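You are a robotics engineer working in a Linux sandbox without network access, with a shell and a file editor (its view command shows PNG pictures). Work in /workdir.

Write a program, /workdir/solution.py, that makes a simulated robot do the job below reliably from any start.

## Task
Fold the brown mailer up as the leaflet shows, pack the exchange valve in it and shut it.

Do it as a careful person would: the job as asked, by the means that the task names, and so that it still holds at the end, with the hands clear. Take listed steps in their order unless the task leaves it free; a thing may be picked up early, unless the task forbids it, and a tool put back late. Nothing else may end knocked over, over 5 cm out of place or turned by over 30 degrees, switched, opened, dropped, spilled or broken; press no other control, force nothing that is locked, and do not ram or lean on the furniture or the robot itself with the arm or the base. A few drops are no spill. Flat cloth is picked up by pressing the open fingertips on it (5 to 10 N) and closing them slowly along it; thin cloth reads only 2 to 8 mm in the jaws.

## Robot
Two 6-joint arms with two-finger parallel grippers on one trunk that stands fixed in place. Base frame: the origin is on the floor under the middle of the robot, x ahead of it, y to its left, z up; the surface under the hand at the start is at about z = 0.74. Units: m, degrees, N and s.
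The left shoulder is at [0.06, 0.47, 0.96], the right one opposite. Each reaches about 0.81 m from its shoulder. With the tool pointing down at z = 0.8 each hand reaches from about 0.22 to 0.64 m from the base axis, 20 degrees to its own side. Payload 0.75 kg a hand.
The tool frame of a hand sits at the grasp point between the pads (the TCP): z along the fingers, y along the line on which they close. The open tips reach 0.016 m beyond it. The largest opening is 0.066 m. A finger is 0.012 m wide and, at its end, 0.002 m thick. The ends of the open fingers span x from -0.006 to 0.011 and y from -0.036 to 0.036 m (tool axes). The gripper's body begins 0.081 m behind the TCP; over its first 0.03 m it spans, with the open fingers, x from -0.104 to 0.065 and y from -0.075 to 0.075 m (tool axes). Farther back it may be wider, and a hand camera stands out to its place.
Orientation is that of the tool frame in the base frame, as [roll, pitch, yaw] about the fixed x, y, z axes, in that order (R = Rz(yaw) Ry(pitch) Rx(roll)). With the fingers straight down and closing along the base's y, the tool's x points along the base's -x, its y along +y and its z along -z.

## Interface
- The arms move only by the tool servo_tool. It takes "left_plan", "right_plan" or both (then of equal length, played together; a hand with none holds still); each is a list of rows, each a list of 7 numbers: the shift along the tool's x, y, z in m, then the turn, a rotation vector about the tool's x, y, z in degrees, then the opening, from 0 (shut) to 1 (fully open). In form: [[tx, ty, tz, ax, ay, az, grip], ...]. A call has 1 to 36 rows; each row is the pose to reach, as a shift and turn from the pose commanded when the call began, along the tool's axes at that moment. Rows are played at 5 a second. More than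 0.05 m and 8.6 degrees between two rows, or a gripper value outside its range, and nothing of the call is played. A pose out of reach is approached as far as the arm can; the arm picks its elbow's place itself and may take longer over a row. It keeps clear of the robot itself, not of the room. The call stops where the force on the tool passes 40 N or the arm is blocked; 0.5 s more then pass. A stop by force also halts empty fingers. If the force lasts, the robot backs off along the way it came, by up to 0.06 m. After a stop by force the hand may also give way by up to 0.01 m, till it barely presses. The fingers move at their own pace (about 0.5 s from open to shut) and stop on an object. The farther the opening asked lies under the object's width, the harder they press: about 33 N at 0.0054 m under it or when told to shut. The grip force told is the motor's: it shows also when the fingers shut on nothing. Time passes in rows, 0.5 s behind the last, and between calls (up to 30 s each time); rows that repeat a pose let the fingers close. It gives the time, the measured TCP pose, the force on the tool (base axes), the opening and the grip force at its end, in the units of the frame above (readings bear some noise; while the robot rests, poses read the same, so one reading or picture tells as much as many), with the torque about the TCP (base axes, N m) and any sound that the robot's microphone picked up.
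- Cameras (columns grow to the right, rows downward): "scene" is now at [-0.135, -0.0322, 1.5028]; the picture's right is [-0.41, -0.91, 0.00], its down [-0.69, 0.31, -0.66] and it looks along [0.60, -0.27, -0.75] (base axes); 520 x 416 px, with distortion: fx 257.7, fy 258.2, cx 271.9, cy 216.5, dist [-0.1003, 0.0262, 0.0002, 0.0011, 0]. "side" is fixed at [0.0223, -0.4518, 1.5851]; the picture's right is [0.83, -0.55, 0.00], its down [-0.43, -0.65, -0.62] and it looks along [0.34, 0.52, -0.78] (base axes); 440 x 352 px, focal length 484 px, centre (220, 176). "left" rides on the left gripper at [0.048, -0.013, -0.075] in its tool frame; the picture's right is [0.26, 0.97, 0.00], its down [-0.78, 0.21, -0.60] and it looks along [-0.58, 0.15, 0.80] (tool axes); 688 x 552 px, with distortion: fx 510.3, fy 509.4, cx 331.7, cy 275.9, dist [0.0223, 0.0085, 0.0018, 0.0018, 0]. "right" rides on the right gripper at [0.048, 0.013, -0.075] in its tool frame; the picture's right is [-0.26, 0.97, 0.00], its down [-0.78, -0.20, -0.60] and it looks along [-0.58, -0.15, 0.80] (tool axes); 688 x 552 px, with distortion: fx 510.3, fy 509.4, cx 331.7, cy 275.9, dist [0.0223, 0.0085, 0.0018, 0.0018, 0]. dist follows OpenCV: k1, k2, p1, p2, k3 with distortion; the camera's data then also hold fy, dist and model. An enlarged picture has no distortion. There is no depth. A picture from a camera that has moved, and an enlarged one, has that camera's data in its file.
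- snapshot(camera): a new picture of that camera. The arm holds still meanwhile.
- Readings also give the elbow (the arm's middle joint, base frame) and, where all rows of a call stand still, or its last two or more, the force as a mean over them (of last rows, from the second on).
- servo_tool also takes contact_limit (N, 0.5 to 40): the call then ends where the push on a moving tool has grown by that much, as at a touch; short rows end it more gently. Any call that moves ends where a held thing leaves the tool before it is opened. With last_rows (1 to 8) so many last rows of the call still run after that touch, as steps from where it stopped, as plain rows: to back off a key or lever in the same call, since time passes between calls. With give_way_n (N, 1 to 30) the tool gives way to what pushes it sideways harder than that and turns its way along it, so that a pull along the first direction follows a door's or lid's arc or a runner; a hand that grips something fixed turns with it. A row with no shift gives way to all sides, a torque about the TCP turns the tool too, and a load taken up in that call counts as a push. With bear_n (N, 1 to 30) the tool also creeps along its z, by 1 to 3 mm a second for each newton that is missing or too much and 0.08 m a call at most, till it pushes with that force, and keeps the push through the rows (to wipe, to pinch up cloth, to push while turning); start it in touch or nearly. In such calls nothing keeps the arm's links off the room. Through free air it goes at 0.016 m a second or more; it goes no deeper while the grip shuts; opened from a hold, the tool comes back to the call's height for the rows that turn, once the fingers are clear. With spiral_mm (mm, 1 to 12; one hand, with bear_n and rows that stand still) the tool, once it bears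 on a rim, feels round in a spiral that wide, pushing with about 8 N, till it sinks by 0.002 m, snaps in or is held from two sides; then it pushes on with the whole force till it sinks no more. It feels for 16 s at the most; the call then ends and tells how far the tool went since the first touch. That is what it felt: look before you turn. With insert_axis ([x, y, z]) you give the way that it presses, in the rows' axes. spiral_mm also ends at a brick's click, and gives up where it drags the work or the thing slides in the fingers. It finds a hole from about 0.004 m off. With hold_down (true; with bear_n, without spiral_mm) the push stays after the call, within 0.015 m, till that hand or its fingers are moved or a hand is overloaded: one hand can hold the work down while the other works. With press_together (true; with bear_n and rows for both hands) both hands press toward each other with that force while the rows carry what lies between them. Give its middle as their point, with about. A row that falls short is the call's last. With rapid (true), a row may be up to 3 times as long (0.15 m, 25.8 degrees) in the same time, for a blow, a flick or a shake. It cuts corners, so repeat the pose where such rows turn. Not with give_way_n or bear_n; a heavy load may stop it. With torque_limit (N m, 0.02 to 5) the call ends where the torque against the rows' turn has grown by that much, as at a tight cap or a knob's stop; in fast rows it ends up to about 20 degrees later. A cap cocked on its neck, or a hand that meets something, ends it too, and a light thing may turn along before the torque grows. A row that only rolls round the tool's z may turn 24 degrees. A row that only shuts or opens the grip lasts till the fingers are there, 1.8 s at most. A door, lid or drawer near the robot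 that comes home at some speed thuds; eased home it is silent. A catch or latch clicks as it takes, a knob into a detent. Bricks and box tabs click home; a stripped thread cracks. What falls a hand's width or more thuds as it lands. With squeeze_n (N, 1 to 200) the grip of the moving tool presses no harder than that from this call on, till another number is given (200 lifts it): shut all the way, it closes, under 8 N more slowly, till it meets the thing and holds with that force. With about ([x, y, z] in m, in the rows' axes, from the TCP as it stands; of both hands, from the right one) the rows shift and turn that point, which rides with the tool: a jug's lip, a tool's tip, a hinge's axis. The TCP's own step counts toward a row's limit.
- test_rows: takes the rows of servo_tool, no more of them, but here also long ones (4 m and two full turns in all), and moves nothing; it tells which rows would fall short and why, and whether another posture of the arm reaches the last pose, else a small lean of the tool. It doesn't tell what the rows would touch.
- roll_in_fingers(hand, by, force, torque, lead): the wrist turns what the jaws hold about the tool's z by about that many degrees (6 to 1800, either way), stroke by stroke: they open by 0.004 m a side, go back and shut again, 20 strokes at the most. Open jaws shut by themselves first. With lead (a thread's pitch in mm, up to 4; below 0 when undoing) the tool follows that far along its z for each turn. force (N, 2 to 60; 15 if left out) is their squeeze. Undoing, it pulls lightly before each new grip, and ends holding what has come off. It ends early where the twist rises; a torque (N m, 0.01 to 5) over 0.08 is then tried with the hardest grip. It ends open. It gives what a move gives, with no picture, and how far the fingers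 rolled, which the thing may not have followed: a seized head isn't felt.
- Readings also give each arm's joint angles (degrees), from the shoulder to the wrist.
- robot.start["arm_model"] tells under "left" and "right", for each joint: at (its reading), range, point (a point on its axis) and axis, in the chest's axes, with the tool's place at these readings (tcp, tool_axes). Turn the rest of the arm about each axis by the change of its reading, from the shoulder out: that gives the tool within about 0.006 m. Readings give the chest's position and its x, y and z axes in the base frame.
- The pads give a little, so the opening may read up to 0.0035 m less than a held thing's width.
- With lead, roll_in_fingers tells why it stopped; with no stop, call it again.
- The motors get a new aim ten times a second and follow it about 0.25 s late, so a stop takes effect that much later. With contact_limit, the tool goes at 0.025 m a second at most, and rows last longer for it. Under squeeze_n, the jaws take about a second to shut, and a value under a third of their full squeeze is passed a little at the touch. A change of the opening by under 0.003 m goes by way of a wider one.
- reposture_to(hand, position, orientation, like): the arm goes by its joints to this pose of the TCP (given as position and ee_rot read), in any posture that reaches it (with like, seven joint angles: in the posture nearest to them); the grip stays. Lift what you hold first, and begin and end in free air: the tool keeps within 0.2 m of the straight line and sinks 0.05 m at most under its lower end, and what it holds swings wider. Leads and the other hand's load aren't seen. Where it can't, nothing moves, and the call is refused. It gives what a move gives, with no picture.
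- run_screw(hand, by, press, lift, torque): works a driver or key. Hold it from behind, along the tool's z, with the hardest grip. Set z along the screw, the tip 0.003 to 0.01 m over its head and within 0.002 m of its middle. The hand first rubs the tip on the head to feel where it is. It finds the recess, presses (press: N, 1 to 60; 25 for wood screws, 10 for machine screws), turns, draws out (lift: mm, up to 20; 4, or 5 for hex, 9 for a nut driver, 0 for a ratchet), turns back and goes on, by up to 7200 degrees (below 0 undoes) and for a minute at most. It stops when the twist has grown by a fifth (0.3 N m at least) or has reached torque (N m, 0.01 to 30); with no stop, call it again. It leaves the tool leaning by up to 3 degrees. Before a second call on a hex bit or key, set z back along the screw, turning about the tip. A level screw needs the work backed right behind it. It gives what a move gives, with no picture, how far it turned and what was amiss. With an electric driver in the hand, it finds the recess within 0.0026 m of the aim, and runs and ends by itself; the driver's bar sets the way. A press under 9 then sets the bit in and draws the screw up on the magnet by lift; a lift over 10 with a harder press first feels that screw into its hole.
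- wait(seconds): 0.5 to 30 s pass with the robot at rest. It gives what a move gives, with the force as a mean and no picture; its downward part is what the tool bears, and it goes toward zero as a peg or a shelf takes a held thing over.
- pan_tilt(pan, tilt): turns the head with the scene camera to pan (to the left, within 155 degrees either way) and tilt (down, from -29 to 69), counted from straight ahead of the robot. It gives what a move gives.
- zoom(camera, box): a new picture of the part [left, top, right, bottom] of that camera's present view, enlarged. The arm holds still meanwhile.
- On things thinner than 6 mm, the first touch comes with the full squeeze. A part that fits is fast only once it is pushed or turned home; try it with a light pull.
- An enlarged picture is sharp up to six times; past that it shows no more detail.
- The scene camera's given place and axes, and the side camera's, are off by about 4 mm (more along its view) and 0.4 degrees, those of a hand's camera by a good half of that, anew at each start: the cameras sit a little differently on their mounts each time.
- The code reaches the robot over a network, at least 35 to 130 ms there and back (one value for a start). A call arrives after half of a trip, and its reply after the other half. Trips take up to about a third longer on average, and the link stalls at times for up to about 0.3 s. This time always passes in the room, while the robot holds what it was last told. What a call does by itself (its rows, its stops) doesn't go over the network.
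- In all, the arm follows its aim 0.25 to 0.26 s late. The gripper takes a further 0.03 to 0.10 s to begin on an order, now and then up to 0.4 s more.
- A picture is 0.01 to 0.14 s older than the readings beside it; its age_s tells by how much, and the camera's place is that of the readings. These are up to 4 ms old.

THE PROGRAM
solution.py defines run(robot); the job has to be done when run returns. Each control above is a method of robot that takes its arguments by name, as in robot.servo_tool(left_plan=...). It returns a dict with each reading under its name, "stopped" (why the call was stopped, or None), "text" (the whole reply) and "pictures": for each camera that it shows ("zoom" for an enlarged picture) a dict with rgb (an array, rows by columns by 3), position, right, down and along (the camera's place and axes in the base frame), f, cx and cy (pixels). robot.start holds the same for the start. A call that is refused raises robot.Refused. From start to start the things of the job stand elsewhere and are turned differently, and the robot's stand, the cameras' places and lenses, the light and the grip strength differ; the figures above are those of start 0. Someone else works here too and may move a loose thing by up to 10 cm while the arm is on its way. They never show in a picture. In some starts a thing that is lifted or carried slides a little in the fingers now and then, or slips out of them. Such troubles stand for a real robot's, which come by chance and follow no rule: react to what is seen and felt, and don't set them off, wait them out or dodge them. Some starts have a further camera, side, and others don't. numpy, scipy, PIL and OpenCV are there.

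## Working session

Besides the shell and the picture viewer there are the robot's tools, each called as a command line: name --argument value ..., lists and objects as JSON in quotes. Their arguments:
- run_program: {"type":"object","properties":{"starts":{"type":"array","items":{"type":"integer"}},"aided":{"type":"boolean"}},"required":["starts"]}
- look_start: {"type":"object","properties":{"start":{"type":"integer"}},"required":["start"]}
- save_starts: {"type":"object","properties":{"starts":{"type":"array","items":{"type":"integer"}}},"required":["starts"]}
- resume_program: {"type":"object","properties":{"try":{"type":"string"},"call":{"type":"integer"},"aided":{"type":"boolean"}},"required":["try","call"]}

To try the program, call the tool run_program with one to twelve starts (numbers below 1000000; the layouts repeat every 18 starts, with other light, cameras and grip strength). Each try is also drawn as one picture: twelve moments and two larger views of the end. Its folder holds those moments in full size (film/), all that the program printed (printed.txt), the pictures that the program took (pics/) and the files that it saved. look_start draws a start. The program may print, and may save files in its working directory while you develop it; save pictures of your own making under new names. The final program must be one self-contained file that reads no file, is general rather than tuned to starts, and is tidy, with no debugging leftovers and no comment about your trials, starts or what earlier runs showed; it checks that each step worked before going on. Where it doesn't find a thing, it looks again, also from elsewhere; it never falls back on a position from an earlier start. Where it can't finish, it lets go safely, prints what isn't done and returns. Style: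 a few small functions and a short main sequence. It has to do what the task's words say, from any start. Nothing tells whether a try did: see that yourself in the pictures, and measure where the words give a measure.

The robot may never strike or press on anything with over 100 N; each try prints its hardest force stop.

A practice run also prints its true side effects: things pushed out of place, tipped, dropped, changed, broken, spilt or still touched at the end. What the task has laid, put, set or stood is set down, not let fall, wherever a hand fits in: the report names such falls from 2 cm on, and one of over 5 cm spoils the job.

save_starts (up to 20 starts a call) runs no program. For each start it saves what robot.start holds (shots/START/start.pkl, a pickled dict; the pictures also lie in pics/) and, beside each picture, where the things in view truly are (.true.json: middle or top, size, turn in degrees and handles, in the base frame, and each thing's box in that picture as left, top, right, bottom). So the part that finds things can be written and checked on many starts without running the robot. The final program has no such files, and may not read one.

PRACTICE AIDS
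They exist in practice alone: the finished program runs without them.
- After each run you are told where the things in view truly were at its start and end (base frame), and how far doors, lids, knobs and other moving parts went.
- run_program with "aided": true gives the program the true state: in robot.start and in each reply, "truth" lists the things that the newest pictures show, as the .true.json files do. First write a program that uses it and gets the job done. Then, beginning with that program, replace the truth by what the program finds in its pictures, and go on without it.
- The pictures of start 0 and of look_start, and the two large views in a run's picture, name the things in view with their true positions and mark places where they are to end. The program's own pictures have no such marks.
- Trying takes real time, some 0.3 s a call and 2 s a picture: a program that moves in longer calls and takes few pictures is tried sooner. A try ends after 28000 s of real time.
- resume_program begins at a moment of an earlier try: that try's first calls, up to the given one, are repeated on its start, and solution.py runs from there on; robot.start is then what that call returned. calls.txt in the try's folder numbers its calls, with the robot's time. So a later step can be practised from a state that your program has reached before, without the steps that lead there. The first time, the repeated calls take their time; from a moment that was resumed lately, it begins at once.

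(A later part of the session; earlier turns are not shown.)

run_program --starts '[5]'

```text
start 5: the program ran to its end; ended at 9 s after 17 calls; force stops 0; side effects: none; picture: runs/003_start5/film.png
truly, at the start (base frame, m): brown mailer middle [0.29, 0.057, 0.741], turned -82.0 degrees; exchange valve middle [0.504, -0.209, 0.763], turned 159.0 degrees; brown mailer inside top [0.294, 0.058, 0.743], turned -82.0 degrees; brown mailer right inner wall middle [0.318, -0.133, 0.741], turned to 0.0 degrees (shut 90.0, open 0.0); brown mailer left back ear middle [0.359, 0.189, 0.741], turned to 0.0 degrees (shut 90.0, open 0.0); brown mailer right wall top middle [0.313, -0.101, 0.741], turned to 0.0 degrees (shut 90.0, open 0.0); brown mailer back wall middle [0.377, 0.07, 0.741], turned to -0.0 degrees (shut 90.0, open 0.0); brown mailer left outer wall middle [0.272, 0.183, 0.741], turned to -0.0 degrees (shut 90.0, open 0.0); brown mailer right outer wall middle [0.308, -0.069, 0.741], turned to -0.0 degrees (shut 90.0, open 0.0); brown mailer left wall top middle [0.267, 0.215, 0.741], turned to 0.0 degrees (shut 90.0, open 0.0); brown mailer right back ear middle [0.393, -0.05, 0.741], turned to 0.0 degrees (shut 90.0, open 0.0); brown mailer right front ear middle [0.222, -0.075, 0.741], turned to -0.0 degrees (shut 90.0, open 0.0); brown mailer left lid wing middle [0.448, 0.189, 0.741], turned to 0.0 degrees (shut 90.0, open 0.0); brown mailer left inner wall middle [0.263, 0.247, 0.741], turned to 0.0 degrees (shut 90.0, open 0.0); brown mailer lid middle [0.463, 0.082, 0.741], turned to -0.0 degrees (shut 90.0, open 0.0); brown mailer left front ear middle [0.187, 0.164, 0.741], turned to -0.0 degrees (shut 90.0, open 0.0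)
truly, at the end (base frame, m): brown mailer middle [0.29, 0.057, 0.741], turned -82.0 degrees; exchange valve middle [0.504, -0.209, 0.763], turned 159.0 degrees; brown mailer inside top [0.294, 0.058, 0.743], turned -82.0 degrees; brown mailer lid middle [0.463, 0.082, 0.741], turned to -0.0 degrees (shut 90.0, open 0.0); brown mailer back wall middle [0.377, 0.07, 0.741], turned to -0.0 degrees (shut 90.0, open 0.0); brown mailer right lid wing middle [0.48, -0.025, 0.741], turned to 0.0 degrees (shut 90.0, open 0.0); brown mailer tuck flap middle [0.545, 0.094, 0.741], turned to -0.0 degrees (shut 90.0, open 0.0); brown mailer left lid wing middle [0.448, 0.189, 0.741], turned to 0.0 degrees (shut 90.0, open 0.0); brown mailer right back ear middle [0.393, -0.05, 0.741], turned to 0.0 degrees (shut 90.0, open 0.0); brown mailer left back ear middle [0.359, 0.189, 0.741], turned to 0.0 degrees (shut 90.0, open 0.0); brown mailer right outer wall middle [0.308, -0.069, 0.741], turned to -0.0 degrees (shut 90.0, open 0.0); brown mailer left outer wall middle [0.272, 0.183, 0.741], turned to -0.0 degrees (shut 90.0, open 0.0); brown mailer right wall top middle [0.313, -0.101, 0.741], turned to 0.0 degrees (shut 90.0, open 0.0); brown mailer left wall top middle [0.267, 0.215, 0.741], turned to 0.0 degrees (shut 90.0, open 0.0); brown mailer right inner wall middle [0.318, -0.133, 0.741], turned to 0.0 degrees (shut 90.0, open 0.0); brown mailer front wall middle [0.203, 0.045, 0.741], turned to 0.0 degrees (shut 90.0, open 0.0)
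truly, parts that move: brown mailer right inner wall turns from 90 (shut) to 0 (open) degrees: 0 at the start, 0 to 0 on the way, 0 at the end; brown mailer left back ear turns from 90 (shut) to 0 (open) degrees: 0 at the start, 0 to 0 on the way, 0 at the end; brown mailer right wall top turns from 90 (shut) to 0 (open) degrees: 0 at the start, 0 to 0 on the way, 0 at the end; brown mailer back wall turns from 90 (shut) to 0 (open) degrees: -0 at the start, -0 to -0 on the way, -0 at the end; brown mailer left outer wall turns from 90 (shut) to 0 (open) degrees: -0 at the start, -0 to -0 on the way, -0 at the end; brown mailer right outer wall turns from 90 (shut) to 0 (open) degrees: -0 at the start, -0 to -0 on the way, -0 at the end; brown mailer left wall top turns from 90 (shut) to 0 (open) degrees: 0 at the start, 0 to 0 on the way, 0 at the end; brown mailer right back ear turns from 90 (shut) to 0 (open) degrees: 0 at the start, 0 to 0 on the way, 0 at the end
```

```bash
cd /workdir; ls runs/003_start5/pics; python3 -c "
from PIL import Image
import glob,numpy as np
f=sorted(glob.glob('runs/003_start5/pics/*zoom.png'))
ims=[np.array(Image.open(x).convert('RGB').resize((520,400))) for x in f]
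Image.fromarray(np.vstack([np.hstack(ims[i*3:i*3+3]) for i in range(3)])).save('w/leaf.png')
f=sorted(glob.glob('runs/003_start5/pics/01*left.png'))
Image.fromarray(np.hstack([np.array(Image.open(x).convert('RGB')) for x in f])).save('w/a.png')
"
```

```text
000_left.json
000_left.png
000_right.json
000_right.png
000_scene.json
000_scene.png
000_side.json
000_side.png
004_zoom.json
004_zoom.png
005_zoom.json
005_zoom.png
006_zoom.json
006_zoom.png
007_zoom.json
007_zoom.png
008_zoom.json
008_zoom.png
010_zoom.json
010_zoom.png
011_zoom.json
011_zoom.png
012_zoom.json
012_zoom.png
013_zoom.json
013_zoom.png
015_left.json
015_left.png
017_left.json
017_left.png
018_side.json
018_side.png
```

View /workdir/w/leaf.png

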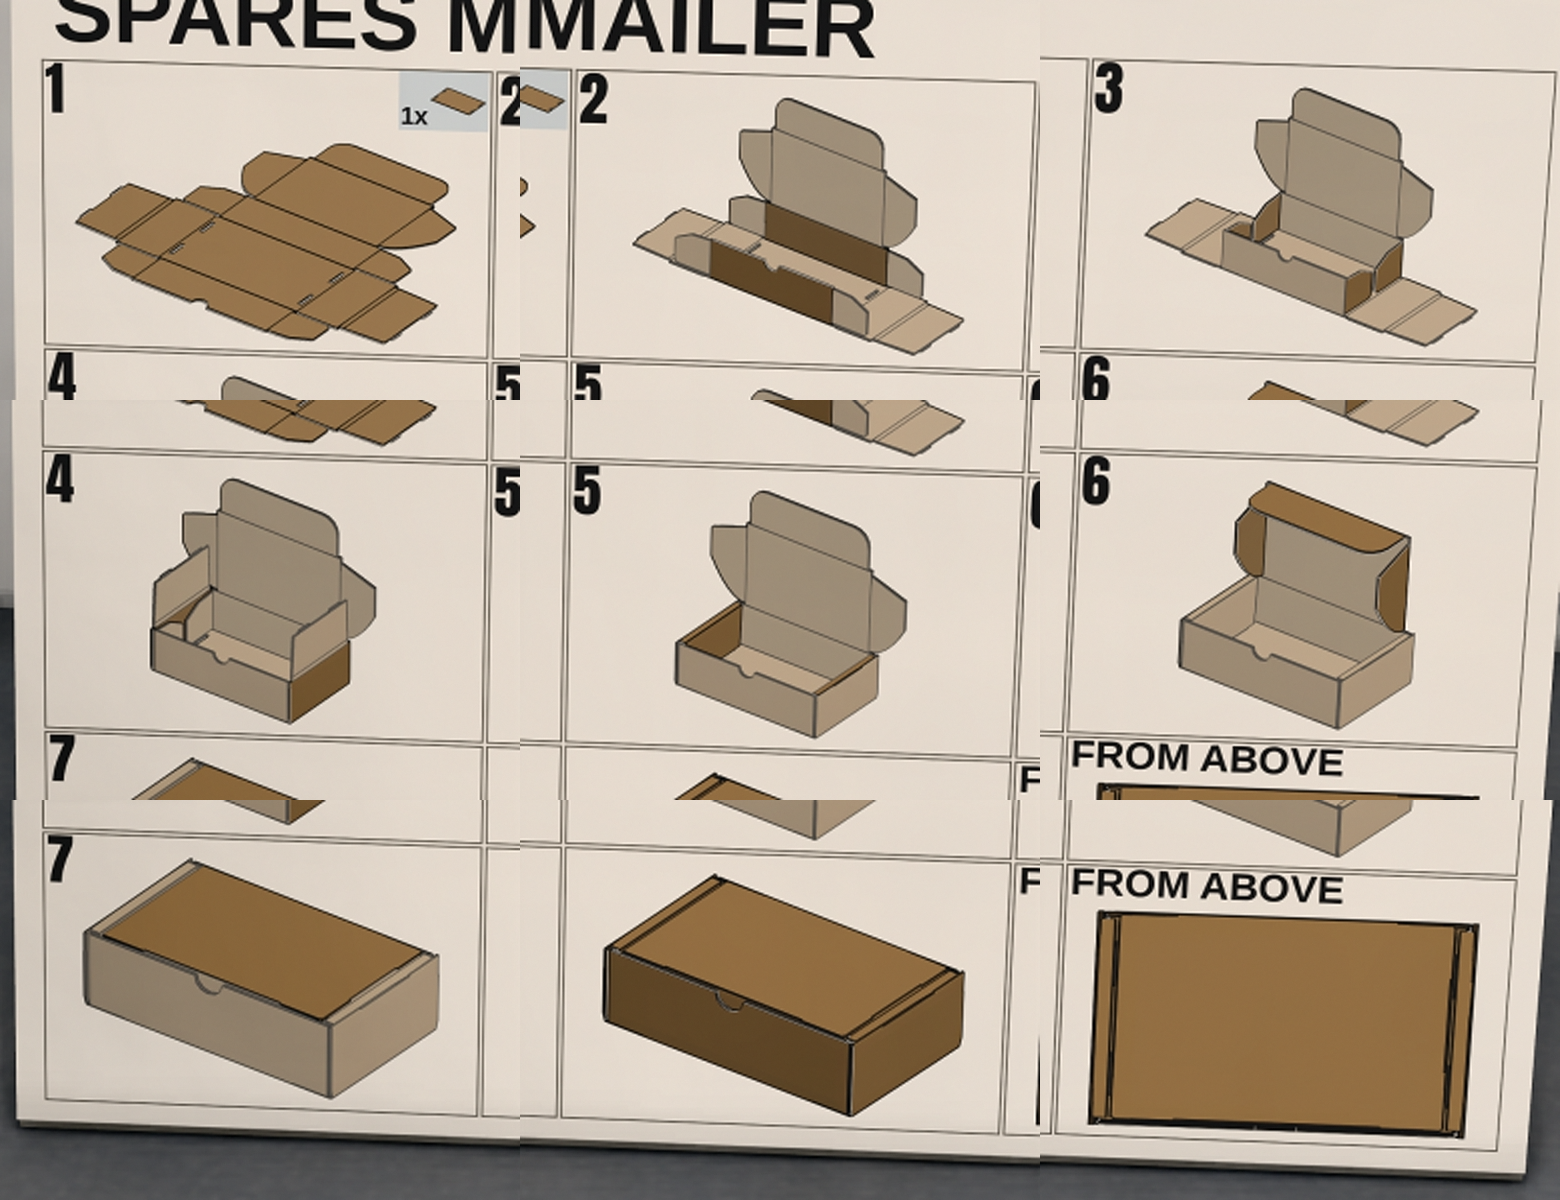

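View /workdir/w/a.png

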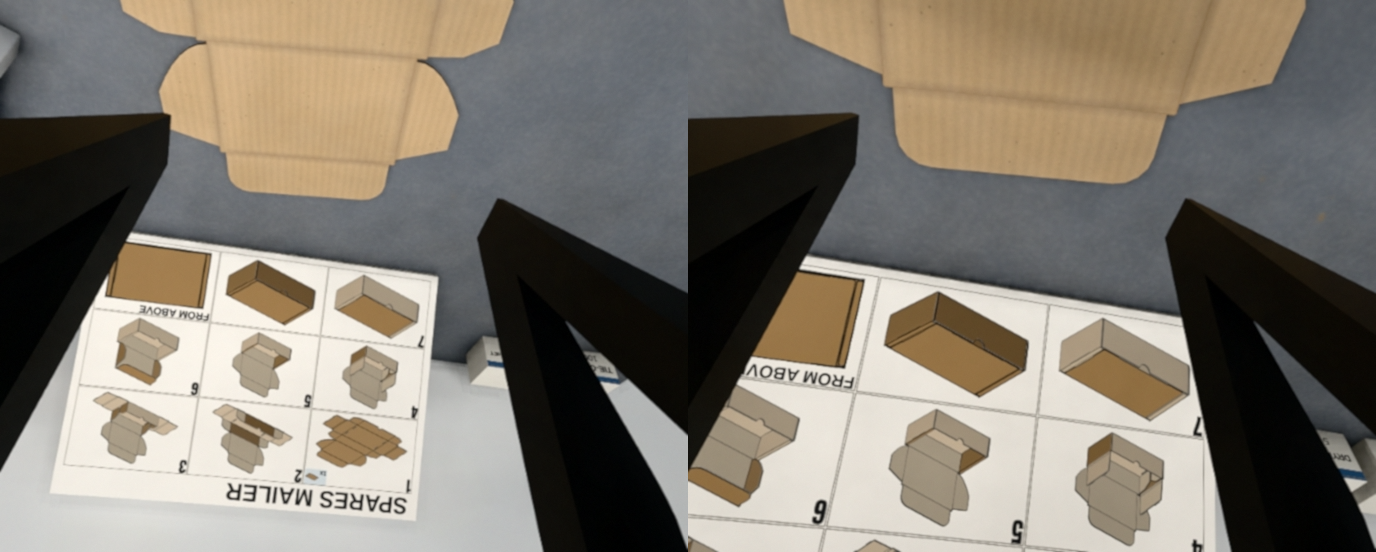

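```bash
cd /workdir
python3 -c "import mujoco" ; pip list 2>/dev/null | head -30
cat > w/m2.py <<'E'
import json,glob,numpy as np,collections
acc=collections.defaultdict(list)
for i in range(18):
    d={}
    for f in glob.glob(f'shots/{i}/pics/*.true.json'):
        for x in json.load(open(f))['things']: d[x['name']]=x
    c=np.array(d['brown mailer']['centre'][:2])
    # refine yaw
    far=[d[n]['centre'][:2] for n in ('brown mailer left inner wall','brown mailer right inner wall') if n in d]
    a=np.radians(d['brown mailer']['yaw'])
    if len(far)==2:
        v=np.array(far[1])-far[0]; a=np.arctan2(v[1],v[0])
    R=np.array([[np.cos(a),np.sin(a)],[-np.sin(a),np.cos(a)]])
    for n,x in d.items():
        if 'pivot' in x:
            acc[n].append(np.r_[R@(np.array(x['pivot'][:2])-c),R@(np.array(x['centre'][:2])-c)])
    print(i,np.round(np.degrees(a)+90,1),c,'valve in box frame',np.round(R@(np.array(d['exchange valve']['centre'][:2])-c),3),[ (n,x['centre']) for n,x in d.items() if 'mailer' not in n and 'valve' not in n])
for n in sorted(acc): print(n,len(acc[n]),np.round(np.mean(acc[n],0)*1000,1),np.round(np.std(acc[n],0)*1000,1))
E
python3 w/m2.py
```

```text
0 23.9 [ 0.287 -0.005] valve in box frame [0.296 0.031] []
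1 -11.5 [0.265 0.113] valve in box frame [0.191 0.163] []
2 31.9 [0.373 0.084] valve in box frame [ 0.213 -0.165] []
3 -29.7 [0.3   0.086] valve in box frame [0.252 0.144] []
4 6.4 [0.32  0.021] valve in box frame [0.214 0.148] []
5 8.2 [0.29  0.057] valve in box frame [0.294 0.174] []
6 -30.6 [0.335 0.174] valve in box frame [0.214 0.222] []
7 -32.0 [0.283 0.228] valve in box frame [0.198 0.289] []
8 3.4 [0.372 0.148] valve in box frame [ 0.289 -0.044] []
9 -1.0 [0.331 0.122] valve in box frame [ 0.295 -0.071] []
10 -11.4 [ 0.323 -0.024] valve in box frame [0.199 0.165] []
11 3.0 [0.262 0.213] valve in box frame [0.352 0.161] []
12 -14.0 [0.252 0.181] valve in box frame [0.266 0.325] [('armature needle', [0.515, -0.783, 0.769]), ('leaflet', [0.711, 0.164, 0.873])]
13 -21.3 [0.303 0.164] valve in box frame [0.225 0.219] []
14 -9.0 [ 0.3   -0.049] valve in box frame [0.182 0.229] []
15 -19.0 [0.295 0.089] valve in box frame [0.345 0.215] []
16 31.0 [0.396 0.105] valve in box frame [ 0.356 -0.003] [('armature needle', [0.615, -0.883, 0.769])]
17 6.0 [0.281 0.025] valve in box frame [0.321 0.138] []
brown mailer back wall 18 [-0.1 59.1 -0.2 88.2] [0.4 0.3 0.5 0.3]
brown mailer front wall 15 [ -0.  -59.   -0.1 -87.7] [0.5 0.3 0.5 0.4]
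brown mailer left back ear 17 [ -95.    88.7 -121.1   86.9] [0.4 0.5 0.5 0.6]
brown mailer left front ear 16 [ -94.7  -88.7 -120.8  -86.7] [0.5 0.5 0.5 0.7]
brown mailer left inner wall 17 [-1.630e+02 -1.000e-01 -1.916e+02 -0.000e+00] [0.4 0.6 0.4 0.9]
brown mailer left lid wing 13 [ -87.2  172.7 -108.5  175.5] [0.7 0.5 0.8 0.6]
brown mailer left outer wall 18 [ -98.4   -0.  -127.7   -0. ] [0.4 0.4 0.4 0.6]
brown mailer left wall top 18 [-1.564e+02  1.000e-01 -1.598e+02 -1.000e-01] [0.4 0.7 0.4 0.6]
brown mailer lid 14 [-1.000e-01  1.171e+02 -1.000e-01  1.745e+02] [0.6 0.3 0.8 0.3]
brown mailer right back ear 16 [ 94.7  88.8 120.9  86.9] [0.5 0.5 0.5 0.4]
brown mailer right front ear 9 [ 94.7 -88.7 121.  -86.4] [0.5 0.4 0.4 0.4]
brown mailer right inner wall 13 [162.8   0.2 191.6   0.2] [0.4 0.4 0.4 0.4]
brown mailer right lid wing 11 [ 86.9 173.  108.1 175.8] [0.6 0.3 0.7 0.4]
brown mailer right outer wall 16 [ 98.2   0.2 127.3   0. ] [0.4 0.4 0.4 0.5]
brown mailer right wall top 13 [1.563e+02 2.000e-01 1.599e+02 1.000e-01] [0.4 0.4 0.4 0.6]
brown mailer tuck flap 4 [ -0.4 231.4  -0.5 257.4] [1.3 0.4 1.4 0.2]
```

View /workdir/w/scenes2.png

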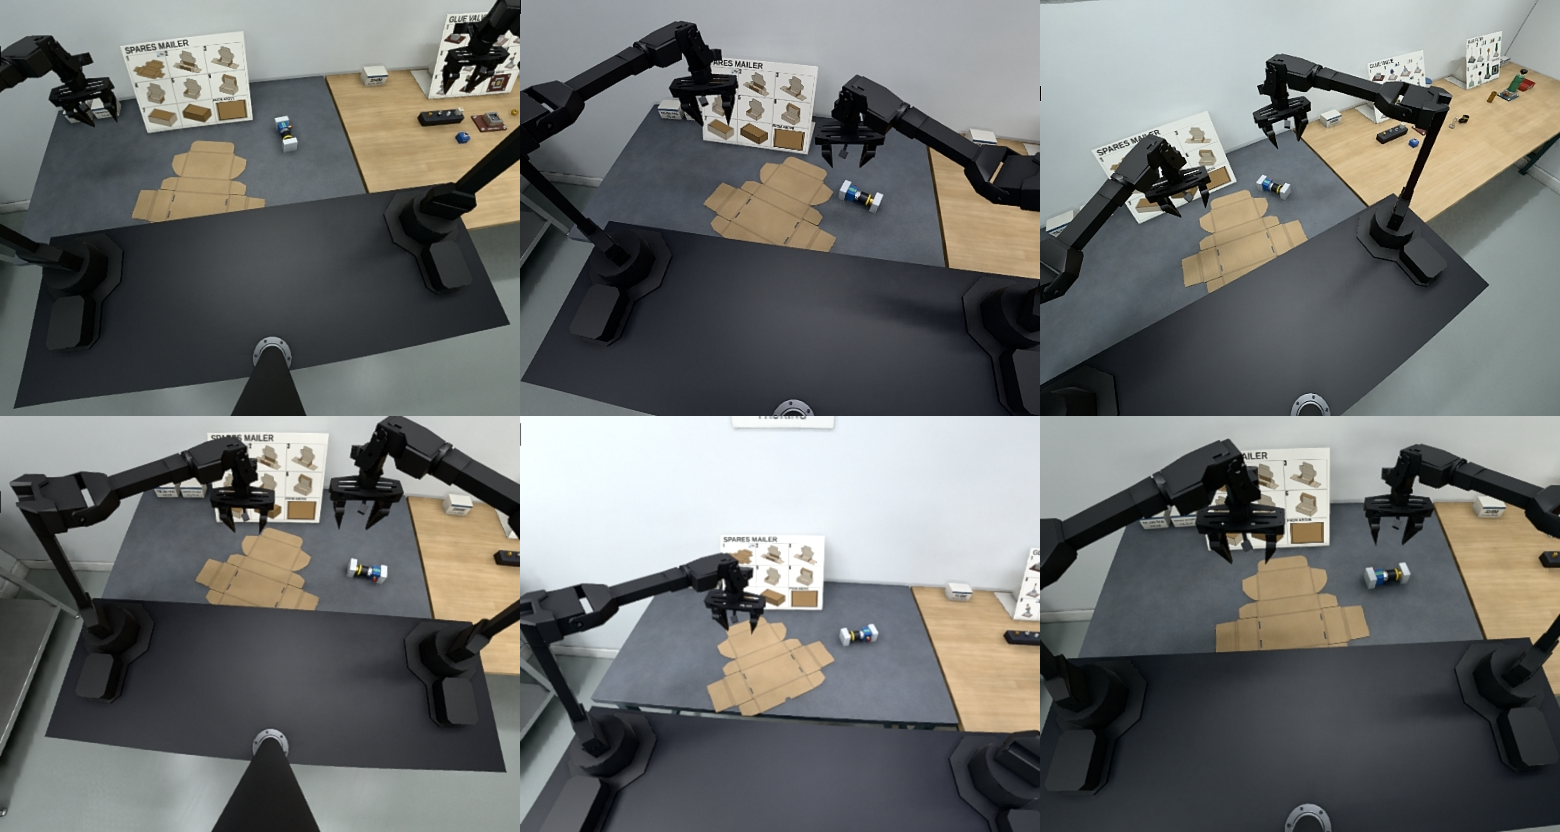

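```bash
cd /workdir; python3 -c "
import importlib.util as u
for m in 'mujoco numba matplotlib skimage torch cv2 scipy'.split(): print(m, bool(u.find_spec(m)))
import cv2; print(cv2.__version__)"; which gcc g++ cc
cat > solution.py <<'E'
import numpy as np, pickle
from scipy.spatial.transform import Rotation as Rot
def run(robot):
    s=robot.start
    r=robot.reposture_to(hand='left',position=[0.25,0.45,1.05],orientation=[180,0,180])
    r=robot.reposture_to(hand='right',position=[0.25,-0.45,1.05],orientation=[180,0,180])
    r=robot.pan_tilt(pan=10,tilt=52)
    r=robot.snapshot(camera='scene')
    r=robot.zoom(camera='scene',box=[180,150,360,300])
    for b in ([185,215,272,285],[255,215,342,285],[200,160,287,230],[245,180,332,250]):
        r=robot.zoom(camera='scene',box=b)
    r=robot.reposture_to(hand='left',position=[0.40,0.1,1.05],orientation=[180,-35,180])
    r=robot.snapshot(camera='left')
    print(r['text'], r.get('truth'))
    r=robot.reposture_to(hand='left',position=[0.35,0.1,0.9],orientation=[180,-90,180])
    r=robot.zoom(camera='scene',box=[200,130,330,234])
    r=robot.reposture_to(hand='left',position=[0.35,0.1,0.9],orientation=[180,-40,180])
    r=robot.zoom(camera='scene',box=[200,130,330,234])
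E
```

```text
mujoco True
numba False
matplotlib False
skimage False
torch False
cv2 True
scipy True
4.12.0which: no gcc in (/usr/local/sbin:/usr/local/bin:/usr/sbin:/usr/bin:/sbin:/bin)
which: no g++ in (/usr/local/sbin:/usr/local/bin:/usr/sbin:/usr/bin:/sbin:/bin)
which: no cc in (/usr/local/sbin:/usr/local/bin:/usr/sbin:/usr/bin:/sbin:/bin)
```

run_program --starts '[16]' --aided true

```text
start 16: the program crashed; ended at 5 s after 10 calls; force stops 0; side effects: none; picture: runs/004_start16/film.png
truly, at the start (base frame, m): brown mailer middle [0.396, 0.105, 0.741], turned -59.0 degrees; exchange valve middle [0.577, -0.202, 0.763], turned 105.0 degrees; brown mailer inside top [0.399, 0.107, 0.743], turned -59.0 degrees; brown mailer left outer wall middle [0.329, 0.214, 0.741], turned to -0.0 degrees (shut 90.0, open 0.0); brown mailer left back ear middle [0.407, 0.253, 0.741], turned to 0.0 degrees (shut 90.0, open 0.0); brown mailer left wall top middle [0.313, 0.241, 0.741], turned to 0.0 degrees (shut 90.0, open 0.0); brown mailer back wall middle [0.471, 0.151, 0.741], turned to -0.0 degrees (shut 90.0, open 0.0); brown mailer left inner wall middle [0.296, 0.268, 0.741], turned to 0.0 degrees (shut 90.0, open 0.0); brown mailer left front ear middle [0.259, 0.163, 0.741], turned to -0.0 degrees (shut 90.0, open 0.0); brown mailer front wall middle [0.321, 0.059, 0.741], turned to 0.0 degrees (shut 90.0, open 0.0); brown mailer left lid wing middle [0.489, 0.289, 0.741], turned to 0.0 degrees (shut 90.0, open 0.0); brown mailer lid middle [0.545, 0.196, 0.741], turned to -0.0 degrees (shut 90.0, open 0.0); valve body middle [0.505, -0.957, 0.758], turned -90.0 degrees; armature needle middle [0.615, -0.883, 0.769], turned -90.0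 degrees; brown mailer right outer wall middle [0.462, -0.004, 0.741], turned to -0.0 degrees (shut 90.0, open 0.0); brown mailer right back ear middle [0.533, 0.047, 0.741], turned to 0.0 degrees (shut 90.0, open 0.0)
truly, at the end (base frame, m): brown mailer middle [0.396, 0.105, 0.741], turned -59.0 degrees; exchange valve middle [0.577, -0.202, 0.763], turned 105.0 degrees; brown mailer inside top [0.399, 0.107, 0.743], turned -59.0 degrees; brown mailer left inner wall middle [0.296, 0.268, 0.741], turned to 0.0 degrees (shut 90.0, open 0.0); brown mailer left wall top middle [0.313, 0.241, 0.741], turned to 0.0 degrees (shut 90.0, open 0.0); brown mailer left outer wall middle [0.329, 0.214, 0.741], turned to -0.0 degrees (shut 90.0, open 0.0); brown mailer left back ear middle [0.407, 0.253, 0.741], turned to 0.0 degrees (shut 90.0, open 0.0); brown mailer left front ear middle [0.259, 0.163, 0.741], turned to -0.0 degrees (shut 90.0, open 0.0); brown mailer left lid wing middle [0.489, 0.289, 0.741], turned to 0.0 degrees (shut 90.0, open 0.0)
truly, parts that move: brown mailer left outer wall turns from 90 (shut) to 0 (open) degrees: -0 at the start, -0 to -0 on the way, -0 at the end; brown mailer left back ear turns from 90 (shut) to 0 (open) degrees: 0 at the start, 0 to 0 on the way, 0 at the end; brown mailer left wall top turns from 90 (shut) to 0 (open) degrees: 0 at the start, 0 to 0 on the way, 0 at the end; brown mailer back wall turns from 90 (shut) to 0 (open) degrees: -0 at the start, -0 to -0 on the way, -0 at the end; brown mailer left inner wall turns from 90 (shut) to 0 (open) degrees: 0 at the start, 0 to 0 on the way, 0 at the end; brown mailer left front ear turns from 90 (shut) to 0 (open) degrees: -0 at the start, -0 to -0 on the way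, -0 at the end; brown mailer front wall turns from 90 (shut) to 0 (open) degrees: 0 at the start, 0 to 0 on the way, 0 at the end; brown mailer left lid wing turns from 90 (shut) to 0 (open) degrees: 0 at the start, 0 to 0 on the way, 0 at the end
Traceback (most recent call last):
  File "solution.py", line 12, in run
    r=robot.reposture_to(hand='left',position=[0.40,0.1,1.05],orientation=[180,-35,180])
Refused: it found no way there; nothing moved
```

```bash
cd /workdir; ls runs/004_start16/pics | grep png | tr '\n' ' '; cat > w/vis.py <<'E'
import json,numpy as np,cv2,glob
from PIL import Image
def load(p):
    c=json.load(open(p.replace('.png','.json')))
    c={k:(np.array(v) if isinstance(v,list) else v) for k,v in c.items()}
    c['rgb']=np.array(Image.open(p).convert('RGB')); return c
def proj(c,P):
    d=np.asarray(P,float)-c['position']
    z=d@c['along']; x=d@c['right']/z; y=d@c['down']/z
    if 'dist' in c:
        k1,k2,p1,p2,k3=c['dist']; r=x*x+y*y; g=1+k1*r+k2*r*r
        x,y=x*g+2*p1*x*y+p2*(r+2*x*x), y*g+p1*(r+2*y*y)+2*p2*x*y
    return np.stack([c['cx']+c['f']*x,c['cy']+c.get('fy',c['f'])*y],-1)
def ray(c,uv):
    uv=np.asarray(uv,float)
    x=(uv[...,0]-c['cx'])/c['f']; y=(uv[...,1]-c['cy'])/c.get('fy',c['f'])
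    if 'dist' in c:
        q=cv2.undistortPoints(np.stack([x,y],-1).reshape(-1,1,2),np.eye(3),c['dist']).reshape(uv.shape); x,y=q[...,0],q[...,1]
    return x[...,None]*c['right']+y[...,None]*c['down']+c['along']
def hit(c,uv,z):
    d=ray(c,uv); return c['position']+d*((z-c['position'][2])/d[...,2])[...,None]
def rect(c,ctr,yaw,xr,yr,s,z=0.743):
    a=np.radians(yaw); ex=np.array([np.cos(a),np.sin(a),0]); ey=np.array([-np.sin(a),np.cos(a),0])
    X,Y=np.meshgrid(np.arange(xr[0],xr[1],s),np.arange(yr[1],yr[0],-s))
    P=np.array([ctr[0],ctr[1],z])+X[...,None]*ex+Y[...,None]*ey
    uv=proj(c,P).astype(np.float32)
    return cv2.remap(c['rgb'],uv[...,0],uv[...,1],cv2.INTER_CUBIC)
def sheet(files,out,cols=3,w=520):
    ims=[Image.open(f).convert('RGB') if isinstance(f,str) else Image.fromarray(f) for f in files]
    h=max(int(i.height*w/i.width) for i in ims)
    S=Image.new('RGB',(cols*w,h*((len(ims)+cols-1)//cols)))
    for k,i in enumerate(ims): S.paste(i.resize((w,int(i.height*w/i.width)),Image.LANCZOS),(k%cols*w,k//cols*h))
    S.save(out)
E
python3 -c "
import sys; sys.path.insert(0,'w')
from vis import *
f=sorted(glob.glob('runs/004_start16/pics/*zoom.png'))
out=None
for p in f:
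    im=rect(load(p),(0.396,0.105),-59.0,(-0.24,0.24),(-0.14,0.30),0.0004)
    if out is None: out=im
    else:
        m=cv2.erode((im.sum(2)>0).astype(np.uint8),np.ones((9,9)))>0; out[m]=im[m]
for x in range(-240,241,20):
    cv2.line(out,(int((x+240)/0.4),0),(int((x+240)/0.4),12),(255,255,0),1); cv2.putText(out,str(x),(int((x+240)/0.4)-12,25),0,0.35,(255,255,0))
for y in range(-140,301,20):
    cv2.line(out,(0,int((300-y)/0.4)),(12,int((300-y)/0.4)),(255,255,0),1); cv2.putText(out,str(y),(14,int((300-y)/0.4)+4),0,0.35,(255,255,0))
Image.fromarray(out).save('w/a.png')
"
```

```text
000_left.png 000_right.png 000_scene.png 000_side.png 004_scene.png 005_zoom.png 006_zoom.png 007_zoom.png 008_zoom.png 009_zoom.png 
```

View /workdir/w/a.png

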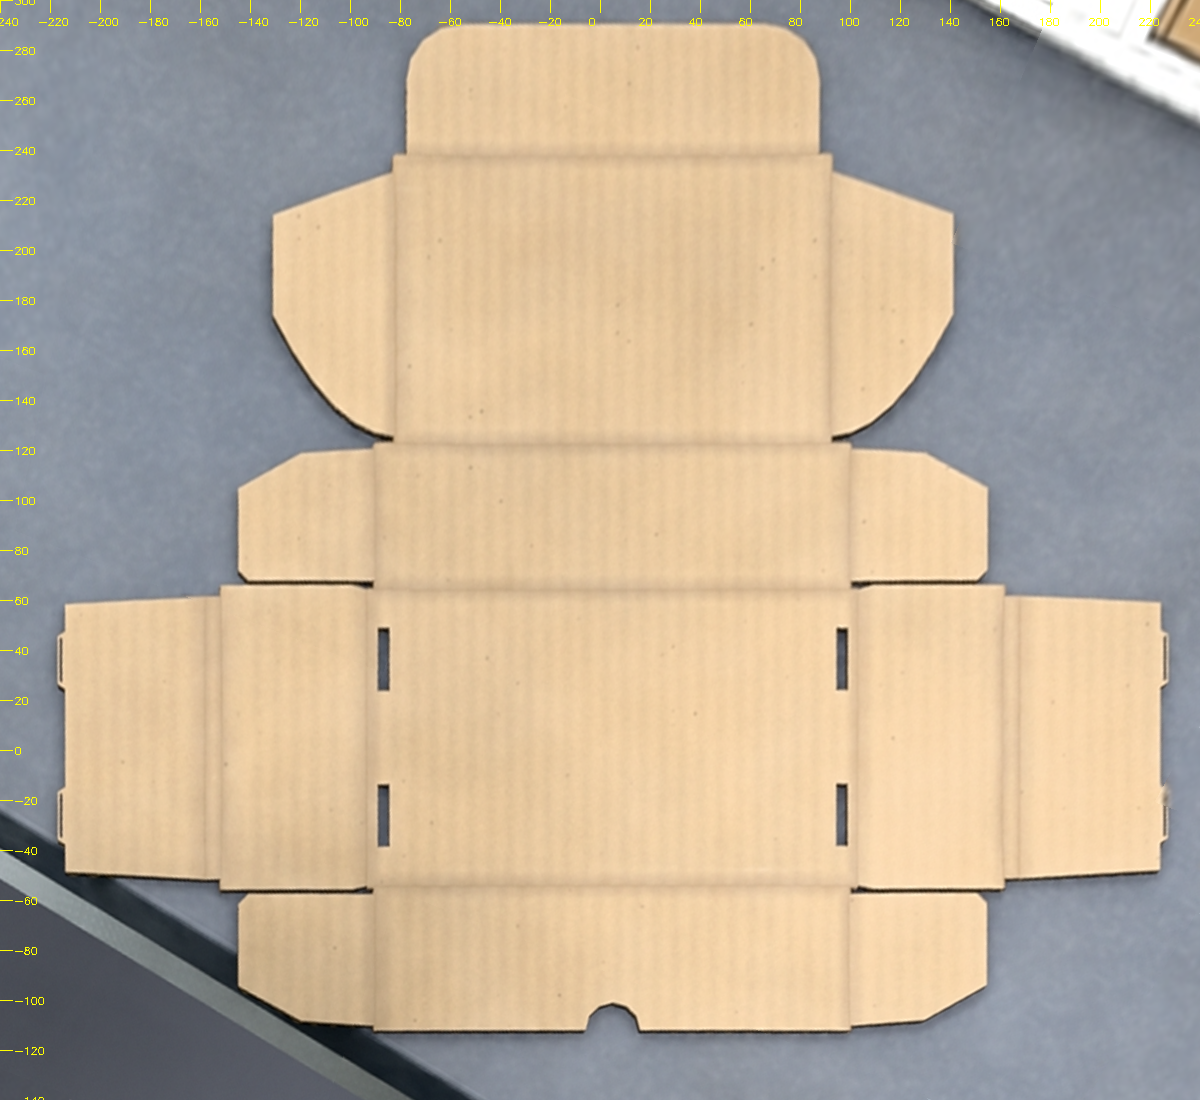

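```bash
cd /workdir
cat > w/lib.py <<'E'
import numpy as np, pickle, cv2
from scipy.spatial.transform import Rotation as Rot
A=np.array
def unit(v): v=A(v,float); return v/np.linalg.norm(v)
def aim(z,x):
    z=unit(z); x=unit(A(x,float)-z*np.dot(x,z)); return np.column_stack([x,np.cross(z,x),z])
def rpy(R): return Rot.from_matrix(R).as_euler('xyz',degrees=True)
def from_rpy(e): return Rot.from_euler('xyz',e,degrees=True).as_matrix()
def rv(R): return Rot.from_matrix(R).as_rotvec(degrees=True)
def turn(v): return Rot.from_rotvec(v,degrees=True).as_matrix()
def f(v,n=1): return np.round(A(v,float),n).tolist()
class Bot:
    def __init__(s,robot):
        s.r=robot; s.last=robot.start; s.log=[]
        s.cmd={h:s.read(h)+(float(np.clip(s.last[h+'_width']/0.066,0,1)),) for h in ('left','right')}
    def read(s,h): return A(s.last[h+'_position']),from_rpy(s.last[h+'_ee_rot'])
    def call(s,name,**k):
        r=getattr(s.r,name)(**k)
        if 'left_position' in r: s.last=r
        s.log.append((name,{a:b for a,b in k.items()},{a:b for a,b in r.items() if a!='pictures'}))
        return r
    def save(s): pickle.dump(s.log,open('log.pkl','wb'))
    def jump(s,h,p,R,**k):
        r=s.call('reposture_to',hand=h,position=f(p,5),orientation=f(rpy(R),3),**k)
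        s.cmd[h]=(A(p,float),R,s.cmd[h][2]); return r
    def rows(s,h,way,v,w):
        p,R,g=s.cmd[h]; out=[]
        for q in way:
            p1=p if q[0] is None else A(q[0],float); R1=R if len(q)<2 or q[1] is None else q[1]; g1=g if len(q)<3 or q[2] is None else q[2]
            d=rv(R.T@R1); n=max(1,int(np.ceil(max(np.linalg.norm(p1-p)/(v*.2),np.linalg.norm(d)/(w*.2))-1e-6)))
            out+=[(p+(p1-p)*i/n,R@turn(d*i/n),g+(g1-g)*i/n) for i in range(1,n+1)]
            p,R,g=p1,R1,g1
        return out
    def go(s,v=0.15,w=40,left=None,right=None,**k):
        ways={h:s.rows(h,x,v,w) for h,x in (('left',left),('right',right)) if x}
        n=max(map(len,ways.values()))
        for x in ways.values(): x+= [x[-1]]*(n-len(x))
        for i in range(0,n,36):
            plans={}
            for h,x in ways.items():
                p,R,g=s.cmd[h]
                plans[h+'_plan']=[f(R.T@(a-p),6)+f(rv(R.T@b),4)+[float(c)] for a,b,c in x[i:i+36]]
            r=s.call('servo_tool',**plans,**k)
            for h,x in ways.items(): s.cmd[h]=x[i:i+36][-1]
            if r['stopped']:
                print('STOPPED',r['stopped'])
                for h in ways: s.cmd[h]=s.read(h)+(s.cmd[h][2],)
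                break
        return r
    def show(s,h,tag=''):
        p,R=s.read(h); c=s.cmd[h]
        print(tag,h,'p',f(p*1000),'err',f((p-c[0])*1000),'rot',f(rv(R@c[1].T)),'F',s.last[h+'_force'],'w',s.last[h+'_width'],'t',s.last['time_s'])
E
cat > w/e1.py <<'E'
def run(robot):
    b=Bot(robot)
    D=aim([0,0,-1],[-1,0,0])
    b.jump('left',[.25,.45,1.05],D); b.jump('right',[.25,-.45,1.05],D)
    b.call('pan_tilt',pan=0,tilt=52)
    r=b.call('zoom',camera='scene',box=[190,170,360,306])
    for h,sg in (('left',1),('right',-1)):
        k=0
        for p,z,x in (([.30,.0,.92],[0,0,-1],[-1,0,0]),([.30,.0,.80],[0,0,-1],[-1,0,0]),([.34,.12*sg,.80],[0,-.7*sg,-.7],[0,sg*.7,-.7]),([.34,.0,.82],[0,-.7*sg,-.7],[-1,0,0]),
                      ([.42,.12*sg,.80],[0,-.5*sg,-.87],[0,sg,0]),([.42,.05*sg,.85],[0,0,-1],[0,sg,0]),([.30,.05*sg,.85],[0,0,-1],[0,sg,0]),([.30,.0,.92],[0,0,-1],[-1,0,0])):
            b.go(**{h:[(p,aim(z,x),1 if k<5 else 0)]}); b.show(h,k); k+=1
            r=b.call('snapshot',camera=h)
            if h=='left' and k in (1,3,4,6,7): b.call('zoom',camera='scene',box=[200,150,330,254])
        b.go(**{h:[([.25,.45*sg,1.05],D,1)]}); b.show(h)
    print(b.last['text']); print(list(r))
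    b.save()
E
cat w/lib.py w/e1.py > solution.py
```

```text
(no output)
```

run_program --starts '[4]' --aided true

```text
start 4: the program ran to its end; ended at 54 s after 43 calls; force stops 0; side effects: none; picture: runs/005_start4/film.png
truly, at the start (base frame, m): brown mailer middle [0.32, 0.021, 0.741], turned -83.0 degrees; exchange valve middle [0.491, -0.175, 0.763], turned 6.0 degrees; brown mailer inside top [0.324, 0.021, 0.743], turned -83.0 degrees; brown mailer right wall top middle [0.339, -0.138, 0.741], turned to 0.0 degrees (shut 90.0, open 0.0); brown mailer right inner wall middle [0.342, -0.17, 0.741], turned to 0.0 degrees (shut 90.0, open 0.0); brown mailer right outer wall middle [0.335, -0.106, 0.741], turned to -0.0 degrees (shut 90.0, open 0.0); brown mailer right front ear middle [0.248, -0.109, 0.741], turned to -0.0 degrees (shut 90.0, open 0.0); brown mailer left outer wall middle [0.306, 0.148, 0.741], turned to -0.0 degrees (shut 90.0, open 0.0); brown mailer left back ear middle [0.393, 0.151, 0.741], turned to 0.0 degrees (shut 90.0, open 0.0); brown mailer left wall top middle [0.302, 0.18, 0.741], turned to 0.0 degrees (shut 90.0, open 0.0); brown mailer right back ear middle [0.42, -0.09, 0.741], turned to 0.0 degrees (shut 90.0, open 0.0); brown mailer left inner wall middle [0.299, 0.211, 0.741], turned to 0.0 degrees (shut 90.0, open 0.0); brown mailer left front ear middle [0.221, 0.131, 0.741], turned to -0.0 degrees (shut 90.0, open 0.0); brown mailer back wall middle [0.408, 0.031, 0.741], turned to -0.0 degrees (shut 90.0, open 0.0); brown mailer front wall middle [0.233, 0.011, 0.741], turned to 0.0 degrees (shut 90.0, open 0.0); brown mailer left lid wing middle [0.483, 0.148, 0.741], turned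 to 0.0 degrees (shut 90.0, open 0.0)
truly, at the end (base frame, m): brown mailer middle [0.32, 0.021, 0.741], turned -83.0 degrees; exchange valve middle [0.491, -0.175, 0.763], turned 6.0 degrees; brown mailer inside top [0.324, 0.021, 0.743], turned -83.0 degrees; brown mailer left inner wall middle [0.299, 0.211, 0.741], turned to 0.0 degrees (shut 90.0, open 0.0); brown mailer left wall top middle [0.302, 0.18, 0.741], turned to 0.0 degrees (shut 90.0, open 0.0); brown mailer right inner wall middle [0.342, -0.17, 0.741], turned to 0.0 degrees (shut 90.0, open 0.0); brown mailer left outer wall middle [0.306, 0.148, 0.741], turned to -0.0 degrees (shut 90.0, open 0.0); brown mailer right wall top middle [0.339, -0.138, 0.741], turned to 0.0 degrees (shut 90.0, open 0.0); brown mailer left front ear middle [0.221, 0.131, 0.741], turned to -0.0 degrees (shut 90.0, open 0.0)
truly, parts that move: brown mailer right wall top turns from 90 (shut) to 0 (open) degrees: 0 at the start, 0 to 0 on the way, 0 at the end; brown mailer right inner wall turns from 90 (shut) to 0 (open) degrees: 0 at the start, 0 to 0 on the way, 0 at the end; brown mailer right outer wall turns from 90 (shut) to 0 (open) degrees: -0 at the start, -0 to -0 on the way, -0 at the end; brown mailer right front ear turns from 90 (shut) to 0 (open) degrees: -0 at the start, -0 to -0 on the way, -0 at the end; brown mailer left outer wall turns from 90 (shut) to 0 (open) degrees: -0 at the start, -0 to -0 on the way, -0 at the end; brown mailer left back ear turns from 90 (shut) to 0 (open) degrees: 0 at the start, 0 to 0 on the way, 0 at the end; brown mailer left wall top turns from 90 (shut) to 0 (open) degrees: 0 at the start, 0 to 0 on the way, 0 at the end; brown mailer right back ear turns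 from 90 (shut) to 0 (open) degrees: 0 at the start, 0 to 0 on the way, 0 at the end
9, -0.7, 1.9] w 0.066 t 13.7
3 left p [336.6, 7.1, 809.7] err [-3.4, 7.1, -10.3] rot [1.0, 0.5, -0.2] F [-1.4, 2.3, 1.3] w 0.066 t 16.8
4 left p [413.0, 121.3, 785.3] err [-7.0, 1.3, -14.7] rot [1.2, 1.8, 0.3] F [1.0, -0.9, -1.9] w 0.066 t 19.9
5 left p [415.2, 53.5, 838.7] err [-4.8, 3.5, -11.3] rot [0.8, 1.1, -0.3] F [-3.6, 3.5, -0.1] w 0.0 t 21.4
6 left p [297.7, 53.1, 831.7] err [-2.3, 3.1, -18.3] rot [1.8, 1.1, -0.4] F [2.6, -4.6, -1.4] w 0.0 t 22.9
7 left p [300.0, 5.7, 909.5] err [0.0, 5.7, -10.5] rot [1.4, 0.8, -0.4] F [-2.2, 6.2, -0.8] w 0.0 t 26.0
 left p [247.6, 448.5, 1045.4] err [-2.4, -1.5, -4.6] rot [-0.0, 1.2, 0.3] F [0.9, -0.4, -0.5] w 0.0661 t 29.9
0 right p [297.4, -5.8, 909.1] err [-2.6, -5.8, -10.9] rot [-1.4, 0.6, 0.1] F [-2.0, -4.2, -1.8] w 0.0661 t 33.7
1 right p [299.9, -1.2, 795.0] err [-0.1, -1.2, -5.0] rot [-0.6, 0.3, 0.0] F [1.1, 0.4, 0.6] w 0.0661 t 35.1
2 right p [338.7, -120.7, 795.7] err [-1.3, -0.7, -4.3] rot [-0.6, 0.3, -0.2] F [0.6, -0.3, 0.8] w 0.0661 t 38.4
3 right p [337.7, -7.9, 810.9] err [-2.3, -7.9, -9.1] rot [-0.8, 0.8, 0.2] F [-2.4, -2.1, 1.8] w 0.0661 t 41.4
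4 right p [414.2, -121.4, 788.0] err [-5.8, -1.4, -12.0] rot [-1.0, 1.5, -0.2] F [1.9, 2.1, -0.5] w 0.0661 t 44.5
5 right p [415.6, -53.7, 840.2] err [-4.4, -3.7, -9.8] rot [-0.5, 1.1, 0.2] F [-4.2, -4.8, -0.1] w 0.0002 t 45.9
6 right p [298.2, -54.2, 832.8] err [-1.8, -4.2, -17.2] rot [-1.6, 1.0, 0.1] F [4.3, 4.1, -1.1] w 0.0002 t 47.5
7 right p [299.7, -5.7, 910.4] err [-0.3, -5.7, -9.6] rot [-1.4, 0.6, 0.1] F [-0.7, -5.2, -0.2] w 0.0002 t 50.5
 right p [248.4, -448.0, 1046.5] err [-1.6, 2.0, -3.5] rot [0.1, 0.7, 0.1] F [2.4, 0.8, 1.1] w 0.066 t 54.4
time_s: 54.4
left_position: [0.2479, 0.4496, 1.0467]
left_ee_rot: [180.0, -0.9, -179.8]
left_force: [0.8, -0.7, 0.4]
left_torque: [0.0, -0.01, 0.07]
left_width: 0.0661
left_finger_force: 0.1
left_joint angles: [6.1, -31.8, 0.0, 121.8, 0.1, 91.0, 6.3]
left_elbow: [-0.0456, 0.4802, 1.2466]
right_position: [0.2484, -0.448, 1.0465]
right_ee_rot: [179.9, -0.7, -179.9]
right_force: [2.4, 0.8, 1.1]
right_torque: [0.02, -0.06, -0.03]
right_width: 0.066
right_finger_force: 0.1
right_joint angles: [6.5, -31.8, 0.0, 121.8, 0.2, 90.7, 6.4]
right_elbow: [-0.0469, -0.4826, 1.2482]
right joints allow a turn about the tool's z of: [160.0, -180.0]
chest position: [0.0, 0.0001, 0.9601]
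chest axes: [[1.0, 0.0, 0.0], [0.0, 1.0, 0.0], [0.0, 0.0, 1.0]]
head pan, tilt: [-0.1, 51.9]
['stopped', 'text', 'taken', 'truth', 'pictures']
```

```bash
cd /workdir; ls runs/005_start4; python3 -c "
import sys; sys.path.insert(0,'w')
from vis import *
f=sorted(glob.glob('runs/005_start4/pics/*zoom.png'))
sheet(f,'w/a.png')
f=sorted(glob.glob('runs/005_start4/pics/*left.png'))[1:]
sheet(f,'w/b.png',4,400)
"
```

```text
calls.txt
film
film.png
log.pkl
pics
printed.txt
solution.py
```

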